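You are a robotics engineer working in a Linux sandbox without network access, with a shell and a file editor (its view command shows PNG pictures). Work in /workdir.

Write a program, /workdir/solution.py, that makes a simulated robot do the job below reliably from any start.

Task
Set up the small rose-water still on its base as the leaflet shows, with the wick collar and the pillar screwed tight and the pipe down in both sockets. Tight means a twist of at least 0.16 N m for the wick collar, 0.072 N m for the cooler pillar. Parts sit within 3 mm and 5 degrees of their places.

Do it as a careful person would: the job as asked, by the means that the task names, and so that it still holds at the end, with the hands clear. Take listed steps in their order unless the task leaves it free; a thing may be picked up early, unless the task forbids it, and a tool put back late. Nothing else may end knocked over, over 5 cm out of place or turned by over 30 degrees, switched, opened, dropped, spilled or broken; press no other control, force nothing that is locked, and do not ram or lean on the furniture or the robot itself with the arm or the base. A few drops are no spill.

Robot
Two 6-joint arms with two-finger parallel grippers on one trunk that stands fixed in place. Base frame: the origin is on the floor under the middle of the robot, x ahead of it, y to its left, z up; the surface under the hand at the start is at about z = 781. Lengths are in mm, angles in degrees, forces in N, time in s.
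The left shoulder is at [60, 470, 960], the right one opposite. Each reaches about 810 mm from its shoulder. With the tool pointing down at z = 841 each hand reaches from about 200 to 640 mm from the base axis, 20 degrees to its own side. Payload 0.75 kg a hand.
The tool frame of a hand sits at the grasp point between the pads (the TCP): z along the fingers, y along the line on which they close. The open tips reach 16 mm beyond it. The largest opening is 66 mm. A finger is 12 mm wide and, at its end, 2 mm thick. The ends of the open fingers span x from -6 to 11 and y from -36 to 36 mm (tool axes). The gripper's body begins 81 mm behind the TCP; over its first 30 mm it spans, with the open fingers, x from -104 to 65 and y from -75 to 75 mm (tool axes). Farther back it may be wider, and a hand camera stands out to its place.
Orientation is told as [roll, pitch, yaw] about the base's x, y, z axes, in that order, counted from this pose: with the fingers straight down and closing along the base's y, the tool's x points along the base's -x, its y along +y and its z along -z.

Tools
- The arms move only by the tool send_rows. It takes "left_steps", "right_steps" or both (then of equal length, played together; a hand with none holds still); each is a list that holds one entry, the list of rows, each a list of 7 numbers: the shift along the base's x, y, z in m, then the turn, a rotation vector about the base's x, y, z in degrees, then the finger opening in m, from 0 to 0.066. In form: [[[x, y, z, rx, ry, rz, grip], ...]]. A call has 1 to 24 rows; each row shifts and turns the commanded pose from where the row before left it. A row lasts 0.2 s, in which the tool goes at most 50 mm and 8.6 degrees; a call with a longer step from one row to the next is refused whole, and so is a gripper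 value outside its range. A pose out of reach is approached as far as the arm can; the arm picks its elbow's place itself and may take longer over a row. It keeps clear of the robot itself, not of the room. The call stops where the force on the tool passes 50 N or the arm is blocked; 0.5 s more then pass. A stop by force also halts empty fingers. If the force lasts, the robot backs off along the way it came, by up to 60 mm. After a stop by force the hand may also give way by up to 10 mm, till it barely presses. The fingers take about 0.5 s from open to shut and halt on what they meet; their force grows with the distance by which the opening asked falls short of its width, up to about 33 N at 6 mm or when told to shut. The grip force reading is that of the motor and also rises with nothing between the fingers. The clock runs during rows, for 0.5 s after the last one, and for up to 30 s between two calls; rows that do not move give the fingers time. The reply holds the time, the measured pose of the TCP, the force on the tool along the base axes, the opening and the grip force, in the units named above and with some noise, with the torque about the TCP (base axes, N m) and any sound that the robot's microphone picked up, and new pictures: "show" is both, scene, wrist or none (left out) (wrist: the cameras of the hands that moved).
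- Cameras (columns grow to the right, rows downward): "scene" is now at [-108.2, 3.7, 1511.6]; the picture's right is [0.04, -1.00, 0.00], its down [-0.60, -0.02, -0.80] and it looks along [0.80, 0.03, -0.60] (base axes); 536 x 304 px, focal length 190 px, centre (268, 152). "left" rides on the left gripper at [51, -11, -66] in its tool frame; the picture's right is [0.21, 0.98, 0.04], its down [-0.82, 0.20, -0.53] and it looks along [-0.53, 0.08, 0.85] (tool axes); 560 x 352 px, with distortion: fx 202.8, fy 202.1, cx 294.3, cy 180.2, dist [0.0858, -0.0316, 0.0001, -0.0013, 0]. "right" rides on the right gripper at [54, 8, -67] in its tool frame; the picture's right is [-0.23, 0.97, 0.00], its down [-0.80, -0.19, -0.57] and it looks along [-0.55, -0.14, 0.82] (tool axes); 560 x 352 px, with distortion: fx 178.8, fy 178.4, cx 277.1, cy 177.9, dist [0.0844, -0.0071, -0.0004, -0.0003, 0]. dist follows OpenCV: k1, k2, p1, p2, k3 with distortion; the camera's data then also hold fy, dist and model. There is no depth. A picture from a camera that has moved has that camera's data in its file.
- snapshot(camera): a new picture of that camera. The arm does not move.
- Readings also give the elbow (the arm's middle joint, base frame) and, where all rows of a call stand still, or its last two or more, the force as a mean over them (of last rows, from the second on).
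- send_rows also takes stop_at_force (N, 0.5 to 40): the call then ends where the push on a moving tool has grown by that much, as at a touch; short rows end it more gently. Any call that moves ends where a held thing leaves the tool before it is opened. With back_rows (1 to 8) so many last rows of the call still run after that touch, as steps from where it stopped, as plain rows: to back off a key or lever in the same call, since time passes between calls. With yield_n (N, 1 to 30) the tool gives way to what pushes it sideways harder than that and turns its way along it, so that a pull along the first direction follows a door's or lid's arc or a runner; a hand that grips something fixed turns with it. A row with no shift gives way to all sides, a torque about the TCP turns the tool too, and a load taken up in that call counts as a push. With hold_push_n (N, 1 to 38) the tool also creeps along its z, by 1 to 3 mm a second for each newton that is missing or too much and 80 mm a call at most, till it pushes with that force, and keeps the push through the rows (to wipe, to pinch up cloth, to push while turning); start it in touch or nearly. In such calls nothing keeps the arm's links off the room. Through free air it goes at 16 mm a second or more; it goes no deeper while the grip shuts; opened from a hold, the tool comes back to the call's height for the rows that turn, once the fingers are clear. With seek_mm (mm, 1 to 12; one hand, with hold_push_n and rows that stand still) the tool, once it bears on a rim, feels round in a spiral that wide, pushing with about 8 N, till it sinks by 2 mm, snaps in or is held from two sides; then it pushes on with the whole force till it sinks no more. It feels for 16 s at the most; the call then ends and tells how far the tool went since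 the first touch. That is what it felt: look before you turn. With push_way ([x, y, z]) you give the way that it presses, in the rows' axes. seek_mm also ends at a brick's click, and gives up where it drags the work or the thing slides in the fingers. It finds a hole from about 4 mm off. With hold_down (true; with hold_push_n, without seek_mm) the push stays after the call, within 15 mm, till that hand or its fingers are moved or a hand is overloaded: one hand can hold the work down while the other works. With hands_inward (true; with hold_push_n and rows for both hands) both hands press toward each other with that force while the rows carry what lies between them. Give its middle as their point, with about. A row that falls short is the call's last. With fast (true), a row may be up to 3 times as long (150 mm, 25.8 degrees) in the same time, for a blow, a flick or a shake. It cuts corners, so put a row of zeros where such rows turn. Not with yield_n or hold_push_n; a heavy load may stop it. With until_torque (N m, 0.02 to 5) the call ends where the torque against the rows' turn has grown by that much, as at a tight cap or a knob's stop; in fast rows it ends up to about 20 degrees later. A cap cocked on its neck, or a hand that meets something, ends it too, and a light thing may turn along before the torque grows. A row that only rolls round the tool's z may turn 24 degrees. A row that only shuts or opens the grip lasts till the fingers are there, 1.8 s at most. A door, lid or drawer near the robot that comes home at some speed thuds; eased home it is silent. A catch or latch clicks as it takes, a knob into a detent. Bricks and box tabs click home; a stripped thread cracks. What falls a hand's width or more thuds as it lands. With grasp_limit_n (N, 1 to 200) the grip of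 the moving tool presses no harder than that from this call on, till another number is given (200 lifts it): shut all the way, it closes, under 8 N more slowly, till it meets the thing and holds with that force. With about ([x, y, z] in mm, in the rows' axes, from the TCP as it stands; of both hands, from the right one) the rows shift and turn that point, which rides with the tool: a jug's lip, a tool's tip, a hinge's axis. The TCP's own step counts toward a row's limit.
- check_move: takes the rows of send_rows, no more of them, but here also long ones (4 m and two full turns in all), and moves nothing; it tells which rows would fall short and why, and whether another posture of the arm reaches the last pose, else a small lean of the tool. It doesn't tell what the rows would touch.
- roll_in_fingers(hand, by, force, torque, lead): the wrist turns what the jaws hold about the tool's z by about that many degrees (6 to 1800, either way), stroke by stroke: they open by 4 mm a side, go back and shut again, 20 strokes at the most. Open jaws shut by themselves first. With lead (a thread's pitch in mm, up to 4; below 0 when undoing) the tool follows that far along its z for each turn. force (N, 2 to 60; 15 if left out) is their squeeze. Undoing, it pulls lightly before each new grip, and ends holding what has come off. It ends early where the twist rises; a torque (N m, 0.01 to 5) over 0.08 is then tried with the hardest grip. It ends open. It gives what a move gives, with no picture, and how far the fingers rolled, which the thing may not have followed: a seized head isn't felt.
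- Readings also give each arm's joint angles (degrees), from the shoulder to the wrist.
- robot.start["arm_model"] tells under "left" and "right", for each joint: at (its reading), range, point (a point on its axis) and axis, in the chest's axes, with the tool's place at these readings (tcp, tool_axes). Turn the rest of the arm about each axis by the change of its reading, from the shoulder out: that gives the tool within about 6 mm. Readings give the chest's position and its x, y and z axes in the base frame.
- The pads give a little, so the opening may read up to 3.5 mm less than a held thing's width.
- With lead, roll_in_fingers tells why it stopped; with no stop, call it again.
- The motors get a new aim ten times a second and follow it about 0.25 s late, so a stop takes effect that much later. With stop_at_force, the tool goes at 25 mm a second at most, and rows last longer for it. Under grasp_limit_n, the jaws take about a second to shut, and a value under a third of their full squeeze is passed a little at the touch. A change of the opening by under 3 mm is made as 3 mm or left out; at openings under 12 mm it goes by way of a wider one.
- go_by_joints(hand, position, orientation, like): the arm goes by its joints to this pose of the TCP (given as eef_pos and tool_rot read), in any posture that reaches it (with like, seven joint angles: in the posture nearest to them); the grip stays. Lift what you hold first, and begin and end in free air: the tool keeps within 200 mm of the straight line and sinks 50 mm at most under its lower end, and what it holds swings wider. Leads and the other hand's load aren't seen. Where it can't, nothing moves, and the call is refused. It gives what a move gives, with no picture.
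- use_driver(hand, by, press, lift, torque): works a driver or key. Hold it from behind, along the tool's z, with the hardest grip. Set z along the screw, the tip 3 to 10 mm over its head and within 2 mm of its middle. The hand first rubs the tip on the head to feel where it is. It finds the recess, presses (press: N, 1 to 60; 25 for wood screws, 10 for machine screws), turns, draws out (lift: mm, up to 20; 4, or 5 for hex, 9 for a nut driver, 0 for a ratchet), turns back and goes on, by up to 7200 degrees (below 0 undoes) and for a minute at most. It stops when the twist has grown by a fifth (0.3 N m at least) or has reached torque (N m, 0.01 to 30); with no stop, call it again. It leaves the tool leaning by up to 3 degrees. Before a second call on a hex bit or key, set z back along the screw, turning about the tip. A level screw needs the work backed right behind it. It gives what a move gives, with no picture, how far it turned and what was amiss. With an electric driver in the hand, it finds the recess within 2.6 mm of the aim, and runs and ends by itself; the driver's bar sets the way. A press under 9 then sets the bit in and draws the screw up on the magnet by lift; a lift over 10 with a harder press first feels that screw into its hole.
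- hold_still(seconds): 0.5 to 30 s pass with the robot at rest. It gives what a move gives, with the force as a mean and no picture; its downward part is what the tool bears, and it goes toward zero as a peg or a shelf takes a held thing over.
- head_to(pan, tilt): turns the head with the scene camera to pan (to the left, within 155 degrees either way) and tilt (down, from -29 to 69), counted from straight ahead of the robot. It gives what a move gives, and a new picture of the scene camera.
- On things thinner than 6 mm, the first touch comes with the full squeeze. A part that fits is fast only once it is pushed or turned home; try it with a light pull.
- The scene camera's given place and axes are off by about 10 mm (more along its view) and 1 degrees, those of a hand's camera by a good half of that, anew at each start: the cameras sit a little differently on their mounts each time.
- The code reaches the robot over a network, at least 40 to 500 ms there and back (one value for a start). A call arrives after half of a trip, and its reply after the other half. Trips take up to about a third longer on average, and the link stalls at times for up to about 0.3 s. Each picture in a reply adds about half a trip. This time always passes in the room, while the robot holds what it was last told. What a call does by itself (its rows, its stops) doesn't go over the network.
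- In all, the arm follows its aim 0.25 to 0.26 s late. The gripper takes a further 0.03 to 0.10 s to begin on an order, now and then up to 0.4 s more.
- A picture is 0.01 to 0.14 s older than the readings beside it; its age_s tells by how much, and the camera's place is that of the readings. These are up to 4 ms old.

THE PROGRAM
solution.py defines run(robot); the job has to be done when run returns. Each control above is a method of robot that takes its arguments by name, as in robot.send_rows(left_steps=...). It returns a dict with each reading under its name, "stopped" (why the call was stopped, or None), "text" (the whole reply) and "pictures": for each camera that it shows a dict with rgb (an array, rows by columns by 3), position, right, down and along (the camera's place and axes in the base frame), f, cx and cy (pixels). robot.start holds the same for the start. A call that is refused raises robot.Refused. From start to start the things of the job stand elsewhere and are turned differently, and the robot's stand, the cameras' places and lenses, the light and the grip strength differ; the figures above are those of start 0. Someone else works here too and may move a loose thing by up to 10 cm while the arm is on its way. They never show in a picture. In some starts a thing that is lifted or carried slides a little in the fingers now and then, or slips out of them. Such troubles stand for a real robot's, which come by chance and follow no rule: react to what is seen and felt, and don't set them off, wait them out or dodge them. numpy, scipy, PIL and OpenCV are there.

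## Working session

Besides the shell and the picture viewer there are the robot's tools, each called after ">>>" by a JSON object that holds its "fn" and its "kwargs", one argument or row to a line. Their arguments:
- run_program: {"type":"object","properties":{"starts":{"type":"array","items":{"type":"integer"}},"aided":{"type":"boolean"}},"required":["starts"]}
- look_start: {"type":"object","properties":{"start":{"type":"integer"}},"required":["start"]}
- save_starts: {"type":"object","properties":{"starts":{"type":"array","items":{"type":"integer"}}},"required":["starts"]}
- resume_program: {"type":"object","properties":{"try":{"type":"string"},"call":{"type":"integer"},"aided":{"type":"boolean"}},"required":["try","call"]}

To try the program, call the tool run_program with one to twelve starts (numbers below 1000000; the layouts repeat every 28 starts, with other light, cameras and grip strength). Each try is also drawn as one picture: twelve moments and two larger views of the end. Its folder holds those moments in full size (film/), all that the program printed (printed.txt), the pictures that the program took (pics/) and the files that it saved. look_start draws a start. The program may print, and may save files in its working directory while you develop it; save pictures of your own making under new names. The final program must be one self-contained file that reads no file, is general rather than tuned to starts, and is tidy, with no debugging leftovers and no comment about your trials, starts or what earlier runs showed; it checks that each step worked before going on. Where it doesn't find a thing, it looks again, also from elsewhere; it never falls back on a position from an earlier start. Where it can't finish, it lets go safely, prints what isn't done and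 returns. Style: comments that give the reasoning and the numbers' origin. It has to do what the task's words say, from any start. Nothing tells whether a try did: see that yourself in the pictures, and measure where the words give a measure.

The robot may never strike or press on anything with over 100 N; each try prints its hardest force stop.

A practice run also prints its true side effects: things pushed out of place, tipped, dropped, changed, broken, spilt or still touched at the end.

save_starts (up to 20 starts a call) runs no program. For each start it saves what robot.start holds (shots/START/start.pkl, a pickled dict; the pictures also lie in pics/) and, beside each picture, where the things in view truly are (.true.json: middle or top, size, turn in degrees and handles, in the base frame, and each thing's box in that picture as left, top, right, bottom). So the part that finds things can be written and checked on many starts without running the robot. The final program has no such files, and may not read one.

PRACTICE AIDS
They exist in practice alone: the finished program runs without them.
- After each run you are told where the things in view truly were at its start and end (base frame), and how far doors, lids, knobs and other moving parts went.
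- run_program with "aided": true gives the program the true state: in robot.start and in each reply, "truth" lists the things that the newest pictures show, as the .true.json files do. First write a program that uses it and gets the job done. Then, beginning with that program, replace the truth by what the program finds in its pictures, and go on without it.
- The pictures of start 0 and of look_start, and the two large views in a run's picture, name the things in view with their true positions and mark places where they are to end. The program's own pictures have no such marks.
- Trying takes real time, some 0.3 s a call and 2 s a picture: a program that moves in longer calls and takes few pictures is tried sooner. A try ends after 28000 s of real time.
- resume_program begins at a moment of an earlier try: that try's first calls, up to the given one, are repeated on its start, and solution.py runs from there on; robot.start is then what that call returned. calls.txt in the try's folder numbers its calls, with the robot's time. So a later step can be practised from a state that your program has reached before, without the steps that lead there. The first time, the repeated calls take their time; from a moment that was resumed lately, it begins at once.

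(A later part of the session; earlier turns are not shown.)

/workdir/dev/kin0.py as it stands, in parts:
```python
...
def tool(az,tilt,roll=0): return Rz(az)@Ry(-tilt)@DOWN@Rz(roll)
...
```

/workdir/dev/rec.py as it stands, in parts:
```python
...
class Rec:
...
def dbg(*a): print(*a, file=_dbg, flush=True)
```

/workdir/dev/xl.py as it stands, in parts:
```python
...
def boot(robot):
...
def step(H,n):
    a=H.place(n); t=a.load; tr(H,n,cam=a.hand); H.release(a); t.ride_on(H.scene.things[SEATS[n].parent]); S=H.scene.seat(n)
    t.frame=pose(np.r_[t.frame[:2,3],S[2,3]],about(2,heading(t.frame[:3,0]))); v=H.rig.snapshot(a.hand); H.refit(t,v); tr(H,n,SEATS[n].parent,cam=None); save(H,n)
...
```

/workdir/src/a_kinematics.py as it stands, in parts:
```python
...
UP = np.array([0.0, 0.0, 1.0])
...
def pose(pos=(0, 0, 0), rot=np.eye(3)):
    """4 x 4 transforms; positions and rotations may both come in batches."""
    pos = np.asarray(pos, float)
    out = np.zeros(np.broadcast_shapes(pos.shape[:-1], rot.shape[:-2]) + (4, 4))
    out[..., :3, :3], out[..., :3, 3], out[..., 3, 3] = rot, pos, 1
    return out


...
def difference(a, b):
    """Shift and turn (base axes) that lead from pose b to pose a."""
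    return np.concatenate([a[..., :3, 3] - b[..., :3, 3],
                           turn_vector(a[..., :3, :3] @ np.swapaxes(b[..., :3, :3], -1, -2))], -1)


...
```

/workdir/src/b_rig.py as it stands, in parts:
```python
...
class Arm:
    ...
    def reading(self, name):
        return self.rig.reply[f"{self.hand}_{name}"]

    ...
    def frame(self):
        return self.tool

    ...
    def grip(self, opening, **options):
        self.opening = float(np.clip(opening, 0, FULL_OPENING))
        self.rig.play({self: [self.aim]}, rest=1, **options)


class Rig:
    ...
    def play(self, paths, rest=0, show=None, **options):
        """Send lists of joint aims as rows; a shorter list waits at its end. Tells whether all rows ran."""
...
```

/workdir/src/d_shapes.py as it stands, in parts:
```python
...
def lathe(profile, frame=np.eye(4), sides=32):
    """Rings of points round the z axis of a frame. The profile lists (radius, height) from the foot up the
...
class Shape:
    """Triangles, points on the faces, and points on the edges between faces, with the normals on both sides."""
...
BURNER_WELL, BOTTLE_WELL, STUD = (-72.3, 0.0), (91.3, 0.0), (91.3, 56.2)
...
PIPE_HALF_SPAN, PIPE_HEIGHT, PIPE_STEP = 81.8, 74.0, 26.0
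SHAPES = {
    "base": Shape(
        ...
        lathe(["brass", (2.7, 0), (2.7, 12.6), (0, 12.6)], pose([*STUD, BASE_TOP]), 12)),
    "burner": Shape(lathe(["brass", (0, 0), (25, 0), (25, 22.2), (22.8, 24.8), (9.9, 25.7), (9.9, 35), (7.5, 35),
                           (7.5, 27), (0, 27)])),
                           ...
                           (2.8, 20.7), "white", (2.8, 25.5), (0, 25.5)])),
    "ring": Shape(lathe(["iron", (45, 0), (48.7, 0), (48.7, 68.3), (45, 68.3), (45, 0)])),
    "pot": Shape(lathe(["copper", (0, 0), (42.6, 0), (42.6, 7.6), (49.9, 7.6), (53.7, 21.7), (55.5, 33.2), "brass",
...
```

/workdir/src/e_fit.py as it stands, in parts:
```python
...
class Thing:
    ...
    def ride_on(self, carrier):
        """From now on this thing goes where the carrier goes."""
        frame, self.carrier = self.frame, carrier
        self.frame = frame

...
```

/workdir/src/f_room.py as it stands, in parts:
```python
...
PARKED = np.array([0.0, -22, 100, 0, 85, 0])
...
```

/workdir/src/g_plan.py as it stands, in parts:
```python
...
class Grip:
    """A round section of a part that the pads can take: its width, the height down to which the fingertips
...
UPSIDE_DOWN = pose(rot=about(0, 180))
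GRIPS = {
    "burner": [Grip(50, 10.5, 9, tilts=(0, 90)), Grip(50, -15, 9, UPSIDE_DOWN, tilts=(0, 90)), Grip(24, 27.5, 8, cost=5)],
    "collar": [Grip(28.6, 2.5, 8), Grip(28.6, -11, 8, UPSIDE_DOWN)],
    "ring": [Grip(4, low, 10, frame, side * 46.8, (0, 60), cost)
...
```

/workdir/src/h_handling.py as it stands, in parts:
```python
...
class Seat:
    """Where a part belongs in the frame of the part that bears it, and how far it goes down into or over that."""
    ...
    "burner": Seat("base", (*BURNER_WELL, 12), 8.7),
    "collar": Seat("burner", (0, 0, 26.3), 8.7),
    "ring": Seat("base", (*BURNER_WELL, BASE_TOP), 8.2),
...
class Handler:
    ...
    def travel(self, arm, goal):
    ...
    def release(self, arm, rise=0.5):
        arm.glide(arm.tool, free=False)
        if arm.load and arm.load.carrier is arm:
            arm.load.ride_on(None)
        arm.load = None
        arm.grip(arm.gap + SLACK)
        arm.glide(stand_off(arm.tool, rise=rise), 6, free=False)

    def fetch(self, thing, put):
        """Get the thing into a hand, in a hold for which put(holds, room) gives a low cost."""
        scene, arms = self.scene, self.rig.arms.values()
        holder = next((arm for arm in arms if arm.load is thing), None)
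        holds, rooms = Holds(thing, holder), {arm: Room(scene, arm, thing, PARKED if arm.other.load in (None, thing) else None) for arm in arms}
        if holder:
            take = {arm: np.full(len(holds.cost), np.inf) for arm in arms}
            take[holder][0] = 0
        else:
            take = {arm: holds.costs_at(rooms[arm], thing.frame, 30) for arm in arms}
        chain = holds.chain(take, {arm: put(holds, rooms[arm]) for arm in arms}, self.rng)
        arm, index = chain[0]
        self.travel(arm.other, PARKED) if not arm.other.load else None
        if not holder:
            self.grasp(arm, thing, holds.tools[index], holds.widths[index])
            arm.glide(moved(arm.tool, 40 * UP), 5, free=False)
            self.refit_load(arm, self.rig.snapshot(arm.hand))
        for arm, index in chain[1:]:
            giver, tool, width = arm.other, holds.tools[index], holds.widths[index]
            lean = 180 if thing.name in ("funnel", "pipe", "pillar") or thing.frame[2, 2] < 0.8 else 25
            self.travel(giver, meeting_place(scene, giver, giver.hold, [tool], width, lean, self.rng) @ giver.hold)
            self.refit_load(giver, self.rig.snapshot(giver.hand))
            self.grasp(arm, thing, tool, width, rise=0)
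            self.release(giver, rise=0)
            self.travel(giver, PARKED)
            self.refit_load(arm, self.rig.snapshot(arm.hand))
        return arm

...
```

```bash
cd /workdir; cat dev/rec.py dev/xl.py dev/x9.py dev/env.py dev/pics.py dev/build.py dev/tab.py dev/feas.py dev/feas3.py
```

```text
# ---- dev only: recorder
import pickle, time, sys, os
np.set_printoptions(linewidth=200, suppress=True, precision=2)
class Rec:
    def __init__(s, robot):
        s.r = robot; s.start = robot.start; s.Refused = robot.Refused
        s.f = open('log.pkl', 'wb'); s.n = 0; s.put('start', {}, robot.start)
        s.truth = {}; s.see(robot.start)
    def see(s, r):
        for t in r.get('truth') or []: s.truth[t['name']] = t
    def put(s, name, a, r):
        pickle.dump((name, a, r), s.f); s.f.flush()
    def __getattr__(s, name):
        def f(**a):
            r = getattr(s.r, name)(**a); s.n += 1; s.put(name, a, r); s.see(r); return r
        return f
_dbg = open('dbg.txt', 'w')
def dbg(*a): print(*a, file=_dbg, flush=True)
exec(open('/workdir/dev/tr.py').read())
def extra(r): return {k:v for k,v in r.items() if not k.startswith(('left_','right_','chest','head','right joints','left joints')) and k in('sound','sounds','stopped') and v}
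def boot(robot):
    rig=Rig(robot); sc=Scene(); H=Handler(rig,sc)
    if robot.start['time_s']>1:
        import glob
        for f in sorted(glob.glob('/workdir/runs/*/st_*.pkl'))[::-1]:
            S=pickle.load(open(f,'rb'))
            if abs(S['t']-robot.start['time_s'])<8 and all(norm(np.array(S['p'][h])-robot.start[h+'_eef_pos'])<1.5 for h in HANDS): break
        else: raise Exception('no state')
        dbg('resumed',f); sc.table,sc.front=S['table']; sc.things={n:Thing(n,*v[:2]) for n,v in S['things'].items()}; robot.n=int(f[-8:-4])
        for h,a in rig.arms.items(): a.__dict__.update(S[h]); a.load=sc.things.get(a.load); a.drag=np.r_[a.drag[:3],.5,.5,.5]; a.trim=np.c_[a.trim,np.zeros((2,3))][:,:6]
        [t.ride_on({**sc.things,**rig.arms}.get(S['things'][n][2])) for n,t in sc.things.items()]
        robot.truth={**S['truth'],**robot.truth}; pickle.dump(({h:a.errors for h,a in rig.arms.items()},[]),open('cal.pkl','wb'))
        return H
    views=survey(rig); errs,cnt=calibrate(views)
    pickle.dump((errs,[v.frame for v in views]),open('cal.pkl','wb'))
    for h,a in rig.arms.items(): a.errors=errs[h]; a.anchor(PARKED)
    sc.things={n:tthing(n,robot.truth) for n in TN}
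    for t in sc.things.values():
        g=np.vstack([square(14,2)+z*UP for z in (-6,-3,0,3,6)]); e,l=evidence_at(t,views[:-1],g,count=60); t.frame=moved(t.frame,g[e.argmax()])
        dbg(t.name,g[e.argmax()],np.round(fit(t,views[:-1],[2,2,2,0,0,0 if t.name in ROUND else 2,0],sc.others(t)),2))
    sc.table=sc.things['base'].frame[2,3]; sc.front=min(t.middle[0] for t in sc.things.values())+20
    return H
def save(H,tag):
    rig,sc=H.rig,H.scene; robot=rig.robot
    S=dict(t=rig.reply['time_s'],p={h:rig.reply[h+'_eef_pos'] for h in HANDS},table=(sc.table,sc.front),things={n:(t.frame,t.scale,t.carrier and (t.carrier.name if isinstance(t.carrier,Thing) else t.carrier.hand)) for n,t in sc.things.items()},truth=robot.truth)
    for h,a in rig.arms.items(): S[h]={k:(v.name if k=='load' and v else v) for k,v in a.__dict__.items() if k!='rig'}
    pickle.dump(S,open(f'st_{robot.n:04d}.pkl','wb')); dbg('== state',tag,'call',robot.n,'t',S['t'])
def tr(H,*names,cam='scene'):
    if cam: H.rig.call('snapshot',camera=cam)
    for n in names:
        t=H.rig.robot.truth[TN[n]]; dbg('  TRUE',n,t['centre'],'yaw',t['yaw'],'tilt',t['tilt'],'foot',t['foot_top_z'][0],'est-true',(H.scene.things[n].middle-t['centre']).round(1))
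def step(H,n):
    a=H.place(n); t=a.load; tr(H,n,cam=a.hand); H.release(a); t.ride_on(H.scene.things[SEATS[n].parent]); S=H.scene.seat(n)
    t.frame=pose(np.r_[t.frame[:2,3],S[2,3]],about(2,heading(t.frame[:3,0]))); v=H.rig.snapshot(a.hand); H.refit(t,v); tr(H,n,SEATS[n].parent,cam=None); save(H,n)
def rep(H,a,tag,n='collar',p='burner'):
    T=H.rig.robot.truth; c=T[TN[n]]; b=T[TN[p]]
    dbg(tag,'yaw',c['yaw'],b['yaw'],'rel',wrap(c['yaw']-b['yaw']),'d',np.subtract(c['centre'],b['centre']),'tilt',c['tilt'],b['tilt'],'F',a.reading('contact_force'),'T',a.reading('ft_torque'),'off',difference(a.tool,true_tool(a.hand,a.errors,a.wanted)).round(1),a.gap,extra(H.rig.reply))
def screw(H,t,arms,rise,force,torque,n=40):
    sc=H.scene; p=SEATS[t.name].parent; C=Holds(t); plans=[]
    for a in arms:
        room=Room(sc,a,t,None if a.other.load else PARKED)
        price,span=best_stroke(np.maximum(*[tool_costs(room,F@C.tools,C.widths,rise=rise) for F in (t.frame,t.frame@pose(-6*UP))])+C.cost*(1 if rise else 20)); i=price.argmin(); plans.append((price[i],i,span[i],a))
    price,i,span,a=min(plans,key=lambda x:x[0]); hold=C.tools[i]; dbg('screw',a.hand,price.round(1),span,angle_between(hold[:3,2],-UP).round(),hold[2,3])
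    H.reach(a,t,hold,C.widths[i],rise); tot=0
    for k in range(n):
        a.grip(0,grasp_limit_n=force); F=t.frame
        got=H.twist(a,F,span,8,show='wrist',until_torque=torque); tot+=got; rep(H,a,f'turn {tot:.0f}',t.name,p)
        t.frame=t.frame@pose(-got/180*UP)
        if got<span or H.rig.reply['stopped']: dbg(H.rig.reply['text'][:300]); break
        a.opening=C.widths[i]+SLACK; a.follow(a.joints_for(t.frame@swung(hold,np.zeros(3),np.r_[-got,-got,np.linspace(-got,0,int(got/8)+2)])),free=False)
        if rise: H.refit(sc.things[p],H.rig.snapshot(a.hand))
        for _ in range(4):
            g=t.frame@hold; a.glide(g); d=difference(a.tool,g)
            if norm(d[:3]*[1,1,.5])<1.3: break
        dbg('   back',_,d.round(1))
    return a
def collar_on(H):
    sc=H.scene; b,c=sc.things['burner'],sc.things['collar']
    a=min(H.rig.arms.values(),key=lambda a:norm(c.middle-shoulder(a.hand))); h=a.other
    def only(arm,width,tilt):
        return lambda holds,room: np.where((room.arm is arm)&(holds.widths>width),(angle_between(holds.tools[:,:3,2],-UP)-tilt)**2/40,np.inf)
    H.fetch(b,only(h,40,105))
    axial=pose((b.scale*33+18)*UP,about(2,heading(h.hold[:3,2]))@TOOL_DOWN)
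    F=meeting_place(sc,h,h.hold,swung(axial,np.zeros(3),np.array([90.,180,-90])),30,30,H.rng)
    H.travel(h,F@h.hold); H.refit_load(h,H.rig.snapshot(h.hand)); H.fetch(c,only(a,20,0))
    seats=b.frame@pose(b.scale*33*UP,about(2,BEARINGS)); price,span=best_stroke(tool_costs(Room(sc,a),seats@a.hold,a.gap,rise=0)); i=price.argmin(); dbg('first',price[i],span[i])
    seat=H.present(a,seats[i],2,b); tr(H,'collar','burner',cam=None); H.lower(a,seat,2); tr(H,'collar','burner',cam=a.hand)
    got=H.twist(a,seat,span[i],show='both',until_torque=.15); rep(H,a,f'turn {got}'); c.ride_on(b); H.release(a,0)
def run(robot):
    robot=Rec(robot); H=boot(robot); sc=H.scene; save(H,'boot'); step(H,'burner'); collar_on(H); save(H,'collar on')
    screw(H,sc.things['collar'],[a for a in H.rig.arms.values() if not a.load],0,14,.12,9); save(H,'seated')
import sys,glob,pickle,time,json,os
sys.path.insert(0,'/workdir/dev')
for _f in sorted(glob.glob('/workdir/src/*.py')): exec(compile(open(_f).read(),_f,'exec'))
from mont import mont
np.set_printoptions(linewidth=200,suppress=True,precision=2)
def load(d):
    L=[]; f=open(d+'/log.pkl','rb')
    while True:
        try: L.append(pickle.load(f))
        except Exception: return L
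def truths(L):
    T={}
    for _,_,r in L:
        for t in r.get('truth') or []: T[t['name']]=t
    return T
def dbg(*a): print(*a)
def mkview(n,r,errs,state=None):
    if state is not None: r=dict(state,pictures=r['pictures'])
    v=View(n,r)
    if n in HANDS: v.tool,v.frame=v.placed(errs[n])
    return v
def plane(v,o,ex,ey,xr,yr,z=4,grid=10):
    X,Y=np.meshgrid(np.arange(xr[0],xr[1],1/z),np.arange(yr[1],yr[0],-1/z))
    im=cv2.remap(v.rgb[...,::-1],v.pixels(o+X[...,None]*ex+Y[...,None]*ey).astype(np.float32),None,cv2.INTER_CUBIC)
    if grid:
        for x in range(int(np.ceil(xr[0]/grid))*grid,int(xr[1]),grid):
            for y in range(int(np.ceil(yr[0]/grid))*grid,int(yr[1]),grid):
                c=(int((x-xr[0])*z),int((yr[1]-y)*z)); cv2.drawMarker(im,c,(255,255,0) if x and y else (0,0,255),0,9 if x%50==0 and y%50==0 else 3)
    return im
exec(open('/workdir/dev/tr.py').read())
def overlay(v,ts,half,z,others=(),c=None):
    ts=ts if isinstance(ts,list) else [ts]
    c=ts[0].middle if c is None else c; d=unit(c-v.eye); ex=unit(np.cross(d,UP)); ey=np.cross(ex,d); im=plane(v,c,ex,ey,(-half,half),(-half,half),z,0)
    for k,t in enumerate(ts):
        p=t.at(visible_outline(t,v,[o for o in [*ts,*others] if o is not t])[0])-v.eye; p=p[p@d>1]; p=p*(norm(c-v.eye)/(p@d))[:,None]
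        for x,y in zip(p@ex,p@ey): cv2.circle(im,(int((x+half)*z*4),int((half-y)*z*4)),3,[(255,255,0),(0,255,0),(255,0,255)][k%3],-1,cv2.LINE_AA,2)
    return im
def survey_of(d):
    """calibrated survey views of a run (cached), with its truth"""
    d=sorted(glob.glob(f'/workdir/runs/{d.replace("s","*_start")}'))[-1]; L=load(d); T=truths(L[:13]); views=[]
    for name,a,r in L[1:13]: views+=[View(n,r) for n in r['pictures']]
    if os.path.exists(d+'/cal.pkl'):
        errs,fr=pickle.load(open(d+'/cal.pkl','rb'))
        for v,f in zip(views,fr):
            v.frame=f
            if v.name in HANDS: v.tool=v.placed(errs[v.name])[0]
    else:
        errs,_=calibrate(views); pickle.dump((errs,[v.frame for v in views]),open(d+'/cal.pkl','wb'))
    return views,errs,T
def state(d,n=None):
    d=sorted(glob.glob(f'/workdir/runs/{d.replace("s","*_start")}'))[-1]; f=sorted(glob.glob(d+'/st_*.pkl'))[-1] if n is None else f'{d}/st_{n:04d}.pkl'; S=pickle.load(open(f,'rb')); L=load(d)
    class Rb: start={}
    for _,_,r in L:
        if r.get('time_s',0)<=S['t']: Rb.start={**Rb.start,**r}
    rig=Rig(Rb); sc=Scene(); sc.table,sc.front=S['table']; sc.things={n:Thing(n,*v[:2]) for n,v in S['things'].items()}
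    for h,a in rig.arms.items(): a.__dict__.update(S[h]); a.load=sc.things.get(a.load)
    [t.ride_on({**sc.things,**rig.arms}.get(S['things'][n][2])) for n,t in sc.things.items()]
    return rig,sc,L
from env import *
ims=[];lab=[]
for a in sys.argv[2:]:
    r0,k=a.split(':'); r=sorted(glob.glob(f'/workdir/runs/{r0.replace("s","*_start")}'))[-1]; L=load(r)
    for p in k.split(','):
        if p[0]=='f':
            i=cv2.imread(glob.glob(f'{r}/film/{int(p[1:]):02d}_*.png')[0]); ims.append(cv2.resize(i,None,fx=352/i.shape[0],fy=352/i.shape[0])); lab.append(r0+':'+p)
        else:
            lo,hi=map(int,(p.split('-')*2)[:2])
            for i in range(lo,min(hi+1,len(L))):
                for n,pc in L[i][2].get('pictures',{}).items():
                    im=np.asarray(pc['rgb'],np.uint8)[...,::-1]; ims.append(np.ascontiguousarray(im if n=='scene' else im[::-1,::-1])); lab.append(f'{r0}:{i}{n[0]}')
if sys.argv[1]=='c': mont([i[130:330,170:390] for i in ims],'/workdir/dev/m1.png',min(4,len(ims)),1.8,lab)
else: mont(ims,'/workdir/dev/m1.png',min(3,len(ims)),float(sys.argv[1]),lab)
import sys,glob
parts=[open(f).read().rstrip('\n') for f in sorted(glob.glob('/workdir/src/*.py'))]
for f in sys.argv[1:]: parts.append(open(f'/workdir/dev/{f}.py').read().rstrip('\n'))
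src='\n\n\n'.join(parts)+'\n'; compile(src,'solution.py','exec')
open('/workdir/solution.py','w').write(src)
import json,glob,numpy as np,pickle
def truth(s):
    T={}
    for c in ['scene','left','right']:
        for t in json.load(open(f'/workdir/shots/{s}/pics/000_{c}.true.json'))['things']:
            T[t['name']]=t
    return T
if __name__=='__main__':
    names=list(truth(0))
    for n in names:
        print(n)
        for s in range(28):
            T=truth(s)
            if n not in T: print('  ',s,'--'); continue
            t=T[n]
            b=T.get('still pot board') if n in('spirit burner','stove ring','still pot','petal basket','onion head') else T.get('still cooler board')
            rel=''
            if b and 'board' not in n and n not in('leaflet','still base'):
                a=np.radians(b['yaw']); d=np.array(t['centre'])-b['centre']
                rel=(round(d[0]*np.cos(a)+d[1]*np.sin(a)),round(-d[0]*np.sin(a)+d[1]*np.cos(a)),(t['yaw']-b['yaw']+180)%360-180, t['foot_top_z'][0]-b['foot_top_z'][0])
            print('  ',s,t['centre'],t['size'],t['yaw'],t['tilt'],t['foot_top_z'],rel,{k:v for k,v in t.items() if k not in('name','centre','size','yaw','tilt','foot_top_z','box')})
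from env import *
from tab import truth
class Sc: pass
class Rb: pass
SEAT={'burner':('base',[*BURNER_WELL,12],25),'collar':('burner',[0,0,26.5],22),'ring':('base',[*BURNER_WELL,20],55),'pot':('ring',[0,0,60.7],20),'basket':('pot',[0,0,38],58),'head':('pot',[0,0,75],35),'pillar':('base',[*STUD,20],25),'bottle':('base',[*BOTTLE_WELL,12],25),'funnel':('bottle',[0,0,58.9],28),'drum':('base',[*BOTTLE_WELL,123.7],42),'pipe':('base',[8.5,0,193.5],30)}
def world(s):
    T=truth(s); rb=Rb(); rb.start=pickle.load(open(f'../shots/{s}/start.pkl','rb')); rig=Rig(rb); sc=Sc(); sc.things={n:tthing(n,T) for n in TN if TN[n] in T}; sc.table=T['still base']['foot_top_z'][0]; sc.clutter=np.zeros((0,3)); return rig,sc
if __name__=='__main__':
  for s in range(28):
    rig,sc=world(s); out=[]; t0=time.time()
    for n,(p,at,lift) in SEAT.items():
        seat=pose(sc.things[p].at(at),sc.things['base'].frame[:3,:3])
        if n not in sc.things: sc.things[n]=Thing(n,seat,sc.things['base'].scale); out.append('?'); continue
        t=sc.things[n]; C=Choices(t); P={};Q={}
        for h,a in rig.arms.items():
            room=Room(sc,a,[t],PARKED); P[h]=C.costs(room,t.frame,30,16); Q[h]=C.costs(room,seat,lift,12)
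            if n in ROUND: Q[h]=np.repeat(Q[h].reshape(-1,36).min(1),36)
        h=min(HANDS,key=lambda h:(P[h]+Q[h]).min()); i=(P[h]+Q[h]).argmin(); d=(P[h]+Q[h])[i]; two=min(p.min() for p in P.values())+min(q.min() for q in Q.values())
        out.append(f'{h[0]}{C.tilt[i]:.0f}:{d:.0f}'+(f'/{two:.0f}' if d>two+8 else '')); t.frame=seat
    print(f'{s:2d}',' '.join(f'{o:10s}' for o in out),round(time.time()-t0))
from feas import *
import env
rng=np.random.default_rng(0)
for s in map(int,sys.argv[1:]):
    rig,sc=world(s); out=[]; t0=time.time(); sc.front=min(t.middle[0] for t in sc.things.values())+20
    env.dbg=lambda *a: out.append(f'M{a[1]:.0f}' if 'meet' in a[0] else f'| {a[0][:3]} {a[1]:.0f} '+'>'.join(f'{h[0]}{w}/{t}' for h,w,t in a[2]))
    for n,(p,at,lift) in SEAT.items():
        seat=pose(sc.things[p].at(at),sc.things['base'].frame[:3,:3])
        if n not in sc.things: sc.things[n]=Thing(n,seat,sc.things['base'].scale); out.append('| ?'); continue
        t=sc.things[n]
        if n!='collar':
          C=Holds(t); R={a:Room(sc,a,t,PARKED) for a in rig.arms.values()}
          try:
            ch=C.chain({a:C.costs_at(r,t.frame,30) for a,r in R.items()},{a:C.costs_at(r,seat,lift,n in ROUND) for a,r in R.items()},rng)
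            for (a,i),(b,j) in zip(ch,ch[1:]):
                a.load=t; meeting_place(sc,a,C.tools[i],[C.tools[j]],C.widths[j],180 if n in('funnel','pipe','pillar') else 30,rng); a.load=None
            if len(ch)==1 and float(out[-1].split()[2])<12: out.pop()
          except Failure as e: out.append('| '+str(e))
          for a in R: a.load=None
        t.frame=seat
    print(f'{s:2d}',' '.join(out),round(time.time()-t0),'s',flush=True)
```

```bash
cd /workdir; cat dev/tr.py; ls runs; ls runs/022_start7 runs/022_start7/film; cat runs/022_start7/dbg.txt | tail -75
```

```text
TN={'base':'still base','burner':'spirit burner','collar':'wick collar','ring':'stove ring','pot':'still pot','basket':'petal basket','head':'onion head','pillar':'cooler pillar','bottle':'receiver bottle','funnel':'drip funnel','drum':'cooler drum','pipe':'swan neck pipe'}
def tthing(n,T):
    t=T[TN[n]]; s=T['still base']['size'][0]/318; Rz=about(2,t['yaw'])
    if n=='funnel' and t['foot_top_z'][0]<=T['still base']['foot_top_z'][0]+2: Rz=Rz@about(0,t['tilt'] if t['tilt']>20 else 180)
    return Thing(n,pose(np.array(t['centre'])-s*Rz@SHAPES[n].middle,Rz),s)
002_start1
004_start0
005_start1
005_start13
005_start3
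005_start8
006_start0
006_start1
006_start7
007_start0
007_start1
007_start2
007_start3
007_start4
007_start7
008_start7
009_start27
009_start7
010_start7
011_start7
012_start0
012_start7
013_start0
013_start7
014_start0
014_start7
015_start7
016_start7
017_start7
018_start7
019_start10
019_start7
020_start7
021_start10
022_start10
022_start7
runs/022_start7:
cal.pkl
calls.txt
dbg.txt
film
film.png
log.pkl
pics
printed.txt
solution.py
st_0014.pkl
st_0046.pkl
st_0107.pkl
st_0148.pkl

runs/022_start7/film:
00_0s.png
01_18s.png
02_36s.png
03_58s.png
04_78s.png
05_100s.png
06_131s.png
07_157s.png
08_189s.png
09_225s.png
10_269s.png
11_323s.png
   down 0.7 [0.1 0.2 2.4] [0.5, -0.5, 1.3]
   down -1.3 [0.5 0.4 2.5] [-1.9, 0.5, 3.9]
   down -3.3 [0.6 0.5 2.4] [2.3, -2.1, 8.2]
  TRUE burner [507.0, 59.0, 809.0] yaw -59.0 tilt 2 foot 790.0 est-true [2.  0.3 0.4]
   refit burner [  0.58 611.88] [ 1.4 -1.   0.  -0.  -0.  -0. ]
  TRUE burner [507.0, 59.0, 808.0] yaw -59.0 tilt 0 foot 790.0 est-true [ 3.2 -0.7 -0.9]
  TRUE base [515.0, -14.0, 795.0] yaw -83.0 tilt 0 foot 778.0 est-true [1.5 0.5 0.7]
== state burner call 46 t 94.0
burner 21.7 [('right', 24, 40), ('left', 51, 105)]
   refit burner [  0.57 495.42] [-0.7  2.4  1.3  0.   0.  -0. ]
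   refit burner [  0.61 521.29] [-0.2 -0.5  0.5  0.  -0.  -0. ]
   approach [ 0.5  0.8  0.8  0.1 -0.2  0.2]
   grip 19.1 24.4 30.4 [-0.6  1.1  0.9  0.2  0.1  0.2]
   inhand burner [  0.65 480.89] [-0.4 -0.3 -0.8  0.2 -0.7 -0.2]
  meet 8.3 [399. 102. 990.] 24.0
   inhand burner [  0.58 480.11] [ 0.1  0.2 -0.   0.1 -0.3 -0. ]
   refit burner [  0.69 330.66] [-0.2  0.7 -0.8  0.   0.   0. ]
   refit burner [  0.68 317.02] [-0.5 -0.8 -0.   0.   0.   0. ]
   approach [-0.4 -0.1  0.1  0.2 -0.3 -0.4]
   grip 49.3 50.8 30.0 [-0.4 -0.6  0.2  0.3 -0.4 -0.3]
   inhand burner [  0.72 200.99] [ 0.9  0.  -0.   0.  -2.5  0.2]
  meet 6.1 [402.  34. 895.] 28.0
   inhand burner [  0.67 206.76] [ 2.2 -0.  -0.1 -0.1  5.3 -0.2]
collar 0.0 [('right', 29, 0)]
   refit collar [  0.71 260.56] [-0.1 -0.2  0.1 -0.   0.  -0. ]
   refit collar [  0.63 317.8 ] [ 0.3 -0.1  0.  -0.   0.   0. ]
   approach [-0.5  0.  -0.7 -0.3  0.4  0.1]
   grip 28.1 29.0 29.8 [ 0.1  0.1 -1.   0.1  0.5  0.2]
   inhand collar [  0.62 289.68] [ 0.2  0.1  0.1  0.   0.7 -0. ]
first 8.670755004011916 180.0
   refit burner [  0.6  502.02] [ 0.2  0.9  0.  -0.   0.   0.5]
   inhand collar [  0.44 287.63] [-0.3 -0.2  0.2  0.   0.3  0.1]
   refit burner [  0.56 401.79] [-0.1 -0.7 -0.  -0.   0.  -0.2]
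   inhand collar [  0.48 280.79] [ 0.3 -0.1  0.3  0.1  0.3  0. ]
  TRUE collar [379.0, 9.0, 931.0] yaw 109.0 tilt 33 foot 908.0 est-true [ 2.3  0.7 -0.3]
  TRUE burner [394.0, 29.0, 891.0] yaw -8.0 tilt 29 foot 857.0 est-true [1.6 0.  1.2]
   above 8 [ 0.5 -1.5  7.8] 0.2
   above 5 [ 0.7 -2.2  6.4] 0.2
   above 3.5 [-0.8  0.3  2.9] 0.4
   above 2.5 [-0.5  0.8  2.7] 0.4
   above 2 [-0.8  1.6  1.5] 0.5
   above 1.5 [-0.5  0.3  0.7] 0.5
   down 0.7 [0.8 0.3 1. ] [-7.0, -9.5, -0.3]
   down -1.3 [ 0.2 -0.2 -0.7] [-7.2, -10.2, 0.6]
  TRUE collar [385.0, 16.0, 916.0] yaw 110.0 tilt 33 foot 893.0 est-true [ 1.8  0.8 -0.3]
  TRUE burner [394.0, 29.0, 891.0] yaw -7.0 tilt 31 foot 856.0 est-true [ 1.1 -0.3  1. ]
turn 180.0 yaw -69.0 -7.0 rel -62.0 d [ -8. -13.  24.] tilt 33 33 F [-3.6, -9.5, -0.4] T [-0.09, 0.1, 0.01] off [ 1.2 -0.9 -0.7 -0.4 -0.   0.2] 28.1 {}
== state collar on call 107 t 206.3
screw right 11.2 200.0 5.0 19.00135778524927
   refit collar [  0.5  268.94] [-0.2  0.5  0.3 -0.  -0.  -0.1]
   refit collar [  0.52 314.23] [ 0.  -0.2 -0.  -0.   0.   0. ]
   approach [-0.1  0.1  0.4 -0.4  0.2  0.4]
turn 200 yaw 92.0 -7.0 rel 99.0 d [ -9. -12.  22.] tilt 33 33 F [-7.0, -10.2, 0.2] T [0.12, -0.03, 0.09] off [-0.1  0.4 -1.  -0.2 -0.2  0.7] 29.5 {}
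   back 0 [ 0.2  0.8  0.3  0.   0.  -0.2]
turn 400 yaw -112.0 -7.0 rel -105.0 d [ -8. -11.  22.] tilt 33 33 F [-7.7, -12.3, -0.7] T [0.26, -0.28, 0.07] off [-0.5  0.1 -0.1 -0.4 -0.   0.7] 28.8 {}
   back 0 [ 0.1 -0.8  0.4 -0.1  0.2 -0.2]
turn 600 yaw 45.0 -7.0 rel 52.0 d [ -8. -11.  21.] tilt 33 33 F [-6.6, -9.9, -1.2] T [0.09, -0.07, 0.16] off [-0.8  0.3 -0.9  0.  -0.1  0.6] 29.5 {}
   back 0 [ 0.9 -0.  -0.4 -0.1 -0.2  0.1]
turn 800 yaw -157.0 -7.0 rel -150.0 d [ -8. -10.  20.] tilt 33 33 F [-7.1, -10.2, 0.0] T [0.26, -0.29, 0.05] off [-0.3 -0.5 -0.3 -0.5 -0.   0.6] 28.4 {}
   back 0 [-0.2  0.3 -0.3 -0.1 -0.   0.4]
turn 1000 yaw 2.0 -7.0 rel 9.0 d [ -7. -10.  19.] tilt 33 33 F [-3.3, -5.9, 0.6] T [-0.19, 0.13, 0.0] off [-0.5 -0.5  0.4 -0.3 -0.1  0.5] 29.5 {}
   back 0 [-0.1 -0.4  0.6 -0.2  0.2  0. ]
STOP stopped in row 8 (right hand): the torque grew by the amount asked; the commanded pose is now the measured one
turn 1054 yaw -34.0 -8.0 rel -26.0 d [ -7. -10.  18.] tilt 33 33 F [-4.6, -5.7, -1.3] T [0.17, -0.17, -0.06] off [0. 0. 0. 0. 0. 0.] 29.2 {'stopped': 'stopped in row 8 (right hand): the torque grew by the amount asked; the commanded pose is now the measured one'}
time_s: 322.8
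left_eef_pos: [388.0, 31.8, 882.1]
left_tool_rot: [2.9, -71.9, -133.6]
left_contact_force: [3.7, -2.6, 0.2]
left_ft_torque: [-0.04, 0.06, -0.1]
left_finger_gap: 49.3
left_grip_force: 30.0
left_joint angles: [33.0, 53.5, 0.0, 65.7, 70.6, 87.5, -121.0]
left_elbow: [292.0, 319.2, 1090.1]

== state seated call 148 t 322.8
```

View /workdir/start0/pics/000_scene.png

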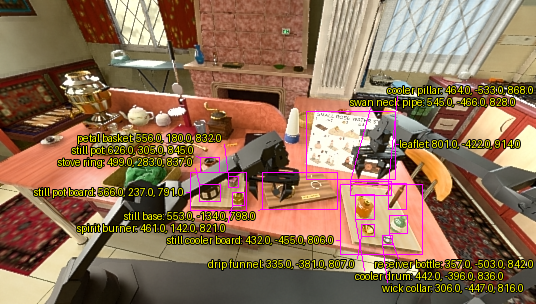

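View /workdir/runs/022_start7/film.png

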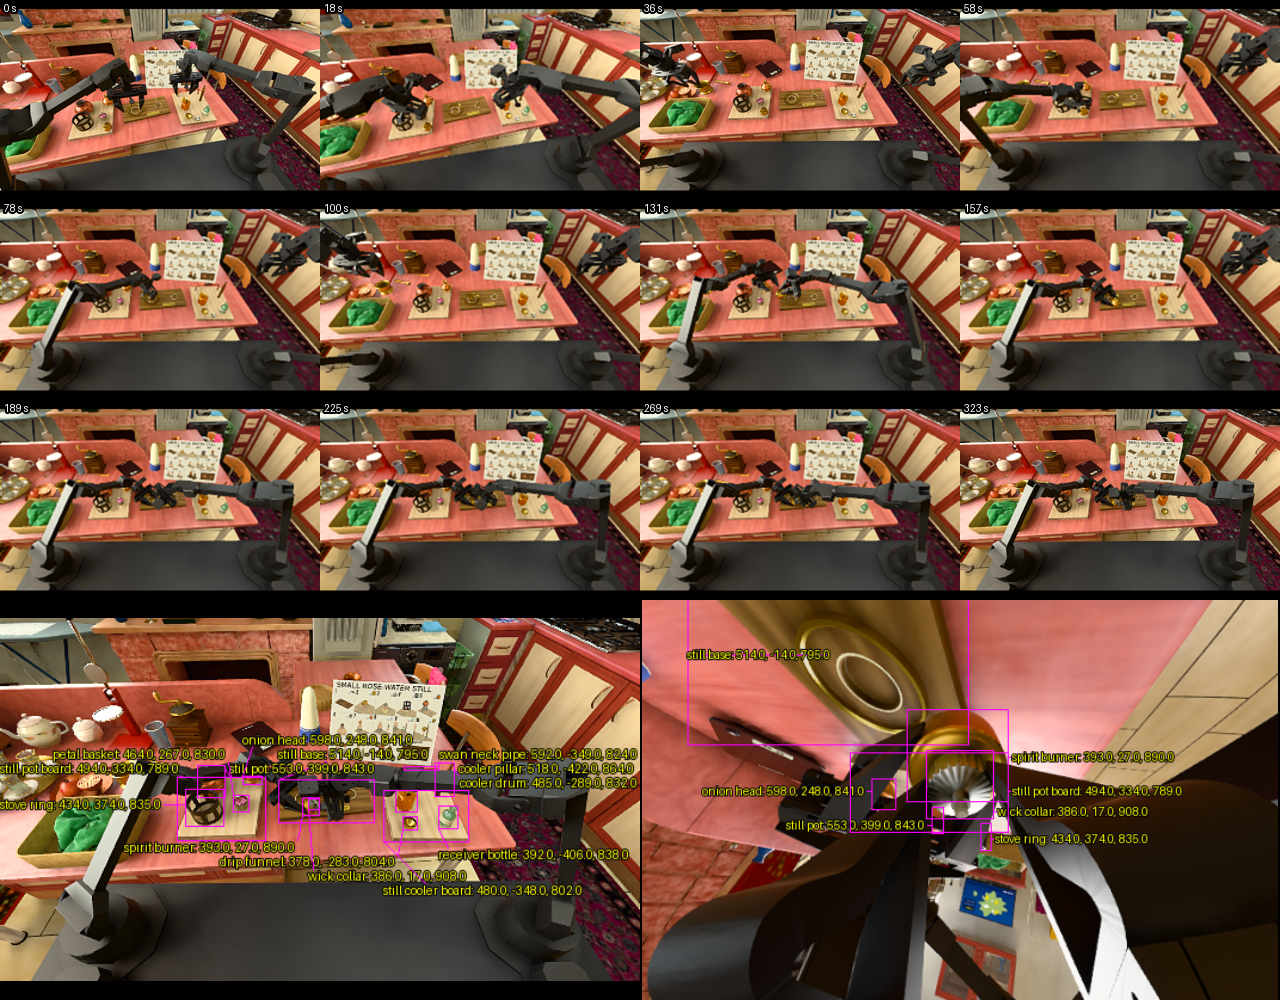

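```bash
cd /workdir; cat > dev/x12.py <<'E'
def run(robot):
    robot=Rec(robot); H=boot(robot); sc=H.scene; a=H.rig.arms['right']; h=a.other; c=sc.things['collar']
    dbg([k for k in H.rig.reply])
    def tq(tag):
        ax=a.tool[:3,2]; T=robot.truth
        dbg(tag,'q6',a.q[5].round(2),'aim6',a.aim[5].round(2),'T',round(ax@a.reading('ft_torque'),3),'Th',round(ax@h.reading('ft_torque'),3),'yaw',T[TN['collar']]['yaw'],T[TN['burner']]['yaw'],'hturn',(ax@difference(h.tool,h0)[3:]).round(2),a.gap,H.rig.reply['stopped'], [l for l in H.rig.reply['text'].split('\n') if not l.startswith(('left','right','time','chest','head'))][:3])
    h0=h.tool; tq('start'); a.grip(0,grasp_limit_n=200); tq('grip')
    for k in range(16):
        H.rig.play({a:[a.aim+[0,0,0,0,0,1.5]]},rest=2,show='wrist' if k%2 else None); tq(f'+{k}')
    for k in range(16):
        H.rig.play({a:[a.aim-[0,0,0,0,0,1.5]]},rest=2,show='wrist' if k%2 else None); tq(f'-{k}')
E
python3 dev/build.py rec xl x12
```

```text
(no output)
```

>>> {"fn": "resume_program", "kwargs": {
  "try": "022_start7",
  "call": 148,
  "aided": true
}}

```text
start 7: the program ran to its end; ended at 374 s after 33 calls; force stops 0; side effects: rs burner is still touched; rs wick is still touched; rs wick was turned back after it was tightened; picture: runs/023_start7/film.png
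truly, at the start (base frame, mm): still base middle [515.0, -14.0, 795.0], turned -83.0 degrees; spirit burner middle [385.0, 233.0, 818.0], turned -12.0 degrees; stove ring middle [434.0, 374.0, 835.0], turned 147.0 degrees; still pot middle [553.0, 399.0, 843.0], turned 126.0 degrees; petal basket middle [464.0, 267.0, 830.0], turned -61.0 degrees; onion head middle [598.0, 248.0, 841.0], turned -161.0 degrees; receiver bottle middle [392.0, -406.0, 838.0], turned 159.0 degrees; drip funnel middle [378.0, -283.0, 804.0], turned 130.0 degrees; cooler drum middle [485.0, -289.0, 832.0], turned -93.0 degrees; swan neck pipe middle [592.0, -349.0, 824.0], turned -91.0 degrees; wick collar middle [357.0, -338.0, 813.0], turned 42.0 degrees; cooler pillar middle [518.0, -422.0, 864.0], turned -9.0 degrees; still cooler board middle [480.0, -348.0, 802.0], turned -91.0 degrees
truly, at the end (base frame, mm): still base middle [514.0, -14.0, 795.0], turned -83.0 degrees; spirit burner middle [393.0, 27.0, 890.0], turned -8.0 degrees; stove ring middle [434.0, 374.0, 835.0], turned 147.0 degrees; still pot middle [553.0, 399.0, 843.0], turned 126.0 degrees; petal basket middle [464.0, 267.0, 830.0], turned -61.0 degrees; onion head middle [598.0, 248.0, 841.0], turned -161.0 degrees; receiver bottle middle [392.0, -406.0, 838.0], turned 159.0 degrees; drip funnel middle [378.0, -283.0, 804.0], turned 130.0 degrees; cooler drum middle [485.0, -289.0, 832.0], turned -93.0 degrees; swan neck pipe middle [592.0, -349.0, 824.0], turned -91.0 degrees; wick collar middle [386.0, 17.0, 908.0], turned -15.0 degrees; cooler pillar middle [518.0, -422.0, 864.0], turned -9.0 degrees; still pot board middle [494.0, 334.0, 789.0], turned -88.0 degrees; still cooler board middle [480.0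, -348.0, 802.0], turned -91.0 degrees
```

```bash
cd /workdir; cut -c1-260 runs/023_start7/dbg.txt
```

```text
resumed /workdir/runs/022_start7/st_0148.pkl
['stopped', 'text', 'time_s', 'left_eef_pos', 'left_tool_rot', 'left_contact_force', 'left_ft_torque', 'left_finger_gap', 'left_grip_force', 'left_joint angles', 'left_elbow', 'right_eef_pos', 'right_tool_rot', 'right_contact_force', 'right_ft_torque', 'right_
start q6 -53.18 aim6 -53.18 T 0.013 Th 0.093 yaw -34.0 -8.0 hturn 0.0 29.2 stopped in row 8 (right hand): the torque grew by the amount asked; the commanded pose is now the measured one ['stopped in row 8 (right hand): the torque grew by the amount asked; the 
grip q6 -52.99 aim6 -53.18 T 0.059 Th 0.227 yaw -35.0 -8.0 hturn -0.04 28.8 None []
+0 q6 -52.28 aim6 -51.68 T -0.175 Th 0.264 yaw -35.0 -8.0 hturn -0.08 28.8 None []
+1 q6 -52.1 aim6 -50.18 T -0.538 Th 0.287 yaw -35.0 -8.0 hturn -0.0 28.8 None []
+2 q6 -50.3 aim6 -48.68 T -0.401 Th 0.38 yaw -35.0 -8.0 hturn 0.08 28.8 None []
+3 q6 -49.6 aim6 -47.18 T -0.556 Th 0.315 yaw -35.0 -8.0 hturn 0.13 29.2 None []
+4 q6 -47.88 aim6 -45.68 T -0.543 Th 0.436 yaw -35.0 -8.0 hturn 0.13 29.2 None []
+5 q6 -45.98 aim6 -44.18 T -0.347 Th 0.366 yaw -35.0 -8.0 hturn 0.13 29.2 None []
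+6 q6 -43.49 aim6 -42.68 T -0.288 Th 0.441 yaw -35.0 -8.0 hturn 0.12 29.2 None []
+7 q6 -42.0 aim6 -41.18 T -0.344 Th 0.365 yaw -35.0 -8.0 hturn 0.11 29.2 None []
+8 q6 -39.69 aim6 -39.68 T -0.334 Th 0.27 yaw -35.0 -8.0 hturn 0.13 29.2 None []
+9 q6 -38.59 aim6 -38.18 T -0.273 Th 0.302 yaw -35.0 -8.0 hturn 0.13 29.2 None []
+10 q6 -37.28 aim6 -36.68 T -0.362 Th 0.339 yaw -35.0 -8.0 hturn 0.14 29.2 None []
+11 q6 -35.5 aim6 -35.18 T -0.218 Th 0.24 yaw -35.0 -8.0 hturn 0.14 29.2 None []
+12 q6 -34.19 aim6 -33.68 T -0.316 Th 0.207 yaw -35.0 -8.0 hturn 0.14 29.2 None []
+13 q6 -31.59 aim6 -32.18 T -0.123 Th 0.312 yaw -35.0 -8.0 hturn 0.15 28.8 None []
+14 q6 -31.11 aim6 -30.68 T -0.251 Th 0.227 yaw -35.0 -8.0 hturn 0.15 28.8 None []
+15 q6 -29.08 aim6 -29.18 T -0.131 Th 0.25 yaw -35.0 -8.0 hturn 0.14 28.8 None []
-0 q6 -29.26 aim6 -30.68 T 0.123 Th 0.054 yaw -34.0 -8.0 hturn 0.06 28.8 None []
-1 q6 -30.1 aim6 -32.18 T 0.185 Th -0.093 yaw -34.0 -8.0 hturn -0.04 28.8 None []
-2 q6 -31.58 aim6 -33.68 T 0.24 Th 0.09 yaw -33.0 -8.0 hturn -0.06 28.8 None []
-3 q6 -33.08 aim6 -35.18 T 0.169 Th 0.062 yaw -31.0 -8.0 hturn -0.1 28.8 None []
-4 q6 -34.77 aim6 -36.68 T 0.249 Th 0.024 yaw -30.0 -8.0 hturn -0.1 28.8 None []
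-5 q6 -36.47 aim6 -38.18 T 0.131 Th -0.068 yaw -29.0 -8.0 hturn -0.18 28.8 None []
-6 q6 -38.69 aim6 -39.68 T 0.093 Th -0.043 yaw -27.0 -8.0 hturn -0.18 28.8 None []
-7 q6 -39.8 aim6 -41.18 T 0.207 Th 0.042 yaw -26.0 -8.0 hturn -0.27 28.8 None []
-8 q6 -41.57 aim6 -42.68 T 0.117 Th -0.01 yaw -25.0 -8.0 hturn -0.26 28.8 None []
-9 q6 -43.41 aim6 -44.18 T 0.059 Th -0.009 yaw -24.0 -8.0 hturn -0.19 28.8 None []
-10 q6 -44.9 aim6 -45.68 T 0.098 Th -0.032 yaw -22.0 -8.0 hturn -0.23 28.8 None []
-11 q6 -46.31 aim6 -47.18 T 0.123 Th -0.068 yaw -21.0 -8.0 hturn -0.24 28.8 None []
-12 q6 -48.87 aim6 -48.68 T 0.028 Th -0.055 yaw -19.0 -8.0 hturn -0.22 28.8 None []
-13 q6 -49.98 aim6 -50.18 T 0.055 Th -0.015 yaw -18.0 -8.0 hturn -0.25 28.8 None []
-14 q6 -51.69 aim6 -51.68 T 0.017 Th 0.012 yaw -17.0 -8.0 hturn -0.25 28.8 None []
-15 q6 -53.39 aim6 -53.18 T 0.108 Th 0.082 yaw -15.0 -8.0 hturn -0.24 28.8 None []
```

```bash
cd /workdir
python3 - <<'E'
import re
p='/workdir/src/d_shapes.py'; s=open(p).read()
old=s[s.index('    "burner": Shape('):s.index('    "ring": Shape(')]
s=s.replace(old,'''    "burner": Shape(lathe(BURNER)),
    "collar": Shape(lathe(COLLAR)),
    "lamp": Shape(lathe(BURNER[:6]), lathe(COLLAR, pose(COLLAR_HOME * UP))),     # the burner with its collar on
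''')
s=s.replace('SHAPES = {','''BURNER = ["brass", (0, 0), (25, 0), (25, 22.2), (22.8, 24.8), (9.9, 25.7), (9.9, 35), (7.5, 35), (7.5, 27), (0, 27)]
COLLAR = ["steel", (0, 11), (10, 11), (10, 0), (14.3, 0), (14.3, 13), (3.9, 15.2), (3.9, 20.7), (2.8, 20.7),
          "white", (2.8, 25.5), (0, 25.5)]
COLLAR_HOME = 26.3
SHAPES = {''')
open(p,'w').write(s)
p='/workdir/src/g_plan.py'; s=open(p).read()
s=s.replace('''    "burner": [Grip(50, 10.5, 9, tilts=(0, 90)), Grip(50, -15, 9, UPSIDE_DOWN, tilts=(0, 90)), Grip(24, 27.5, 8, cost=5)],
''','''    "burner": TANK_GRIPS + [Grip(24, 27.5, 8, cost=5)],
    "lamp": TANK_GRIPS + [Grip(28.6, COLLAR_HOME + 2, 8)],
''').replace('GRIPS = {','TANK_GRIPS = [Grip(50, 10.5, 9, tilts=(0, 90)), Grip(50, -15, 9, UPSIDE_DOWN, tilts=(55, 90))]\nGRIPS = {')
open(p,'w').write(s)
p='/workdir/src/h_handling.py'; s=open(p).read()
s=s.replace('''    "collar": Seat(''','''    "lamp": Seat("base", (*BURNER_WELL, 12), 8.7),
    "collar": Seat(''').replace('''lean = 180 if thing.name in ("funnel", "pipe", "pillar") or thing.frame[2, 2] < 0.8 else 25''','''lean = 35 if thing.name in ("burner", "lamp", "pot", "basket") and thing.frame[2, 2] > 0.75 else 180''')
open(p,'w').write(s)
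E
sed -i "s/^def tthing/TN2={**TN,'lamp':'spirit burner'}\ndef tthing/" dev/tr.py
sed -i "s/t=H.rig.robot.truth\[TN\[n\]\]/t=H.rig.robot.truth[TN2[n]]/" dev/xl.py
cat > dev/x12.py <<'E'
def run(robot):
    robot=Rec(robot); H=boot(robot); sc=H.scene; a=H.rig.arms['right']; h=a.other; c=sc.things['collar']
    a.grip(0,grasp_limit_n=200)
    H.rig.play({a:[a.aim+[0,0,0,0,0,.5*k] for k in range(1,16)]},until_torque=.28); dbg(a.tool[:3,2]@a.reading('ft_torque'),a.tool[:3,2]@h.reading('ft_torque'))
    H.release(a,0); b=sc.things.pop('burner'); sc.things.pop('collar'); L=sc.things['lamp']=Thing('lamp',b.frame,b.scale); L.ride_on(h); h.load=L; H.travel(a,PARKED)
    for n in ('lamp','ring','pot','basket','head'): step(H,n)
E
python3 dev/build.py rec xl x12
```

```text
(no output)
```

>>> {"fn": "resume_program", "kwargs": {
  "try": "022_start7",
  "call": 148,
  "aided": true
}}

```text
start 7: the program ran to its end; ended at 566 s after 156 calls; force stops 0; side effects: none; picture: runs/024_start7/film.png
truly, at the start (base frame, mm): still base middle [515.0, -14.0, 795.0], turned -83.0 degrees; spirit burner middle [385.0, 233.0, 818.0], turned -12.0 degrees; stove ring middle [434.0, 374.0, 835.0], turned 147.0 degrees; still pot middle [553.0, 399.0, 843.0], turned 126.0 degrees; petal basket middle [464.0, 267.0, 830.0], turned -61.0 degrees; onion head middle [598.0, 248.0, 841.0], turned -161.0 degrees; receiver bottle middle [392.0, -406.0, 838.0], turned 159.0 degrees; drip funnel middle [378.0, -283.0, 804.0], turned 130.0 degrees; cooler drum middle [485.0, -289.0, 832.0], turned -93.0 degrees; swan neck pipe middle [592.0, -349.0, 824.0], turned -91.0 degrees; wick collar middle [357.0, -338.0, 813.0], turned 42.0 degrees; cooler pillar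 middle [518.0, -422.0, 864.0], turned -9.0 degrees; still cooler board middle [480.0, -348.0, 802.0], turned -91.0 degrees
truly, at the end (base frame, mm): still base middle [515.0, -14.0, 795.0], turned -83.0 degrees; spirit burner middle [507.0, 59.0, 808.0], turned 44.0 degrees; stove ring middle [507.0, 58.0, 833.0], turned 97.0 degrees; still pot middle [508.0, 58.0, 903.0], turned 67.0 degrees; petal basket middle [508.0, 59.0, 929.0], turned -44.0 degrees; onion head middle [568.0, 283.0, 841.0], turned -161.0 degrees; receiver bottle middle [392.0, -406.0, 838.0], turned 159.0 degrees; drip funnel middle [378.0, -283.0, 804.0], turned 130.0 degrees; cooler drum middle [485.0, -289.0, 832.0], turned -93.0 degrees; swan neck pipe middle [592.0, -349.0, 824.0], turned -91.0 degrees; wick collar middle [507.0, 59.0, 830.0], turned 12.0 degrees; cooler pillar middle [518.0, -422.0, 864.0], turned -9.0 degrees; still pot board middle [494.0, 334.0, 789.0], turned -88.0 degrees; still cooler board middle [480.0, -348.0, 802.0], turned -91.0 degrees
truly, parts that move: kitchen scale tare button slides from 0 (shut) to 2 (open) mm: -0 at the start, -0 to -0 on the way, -0 at the end
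```

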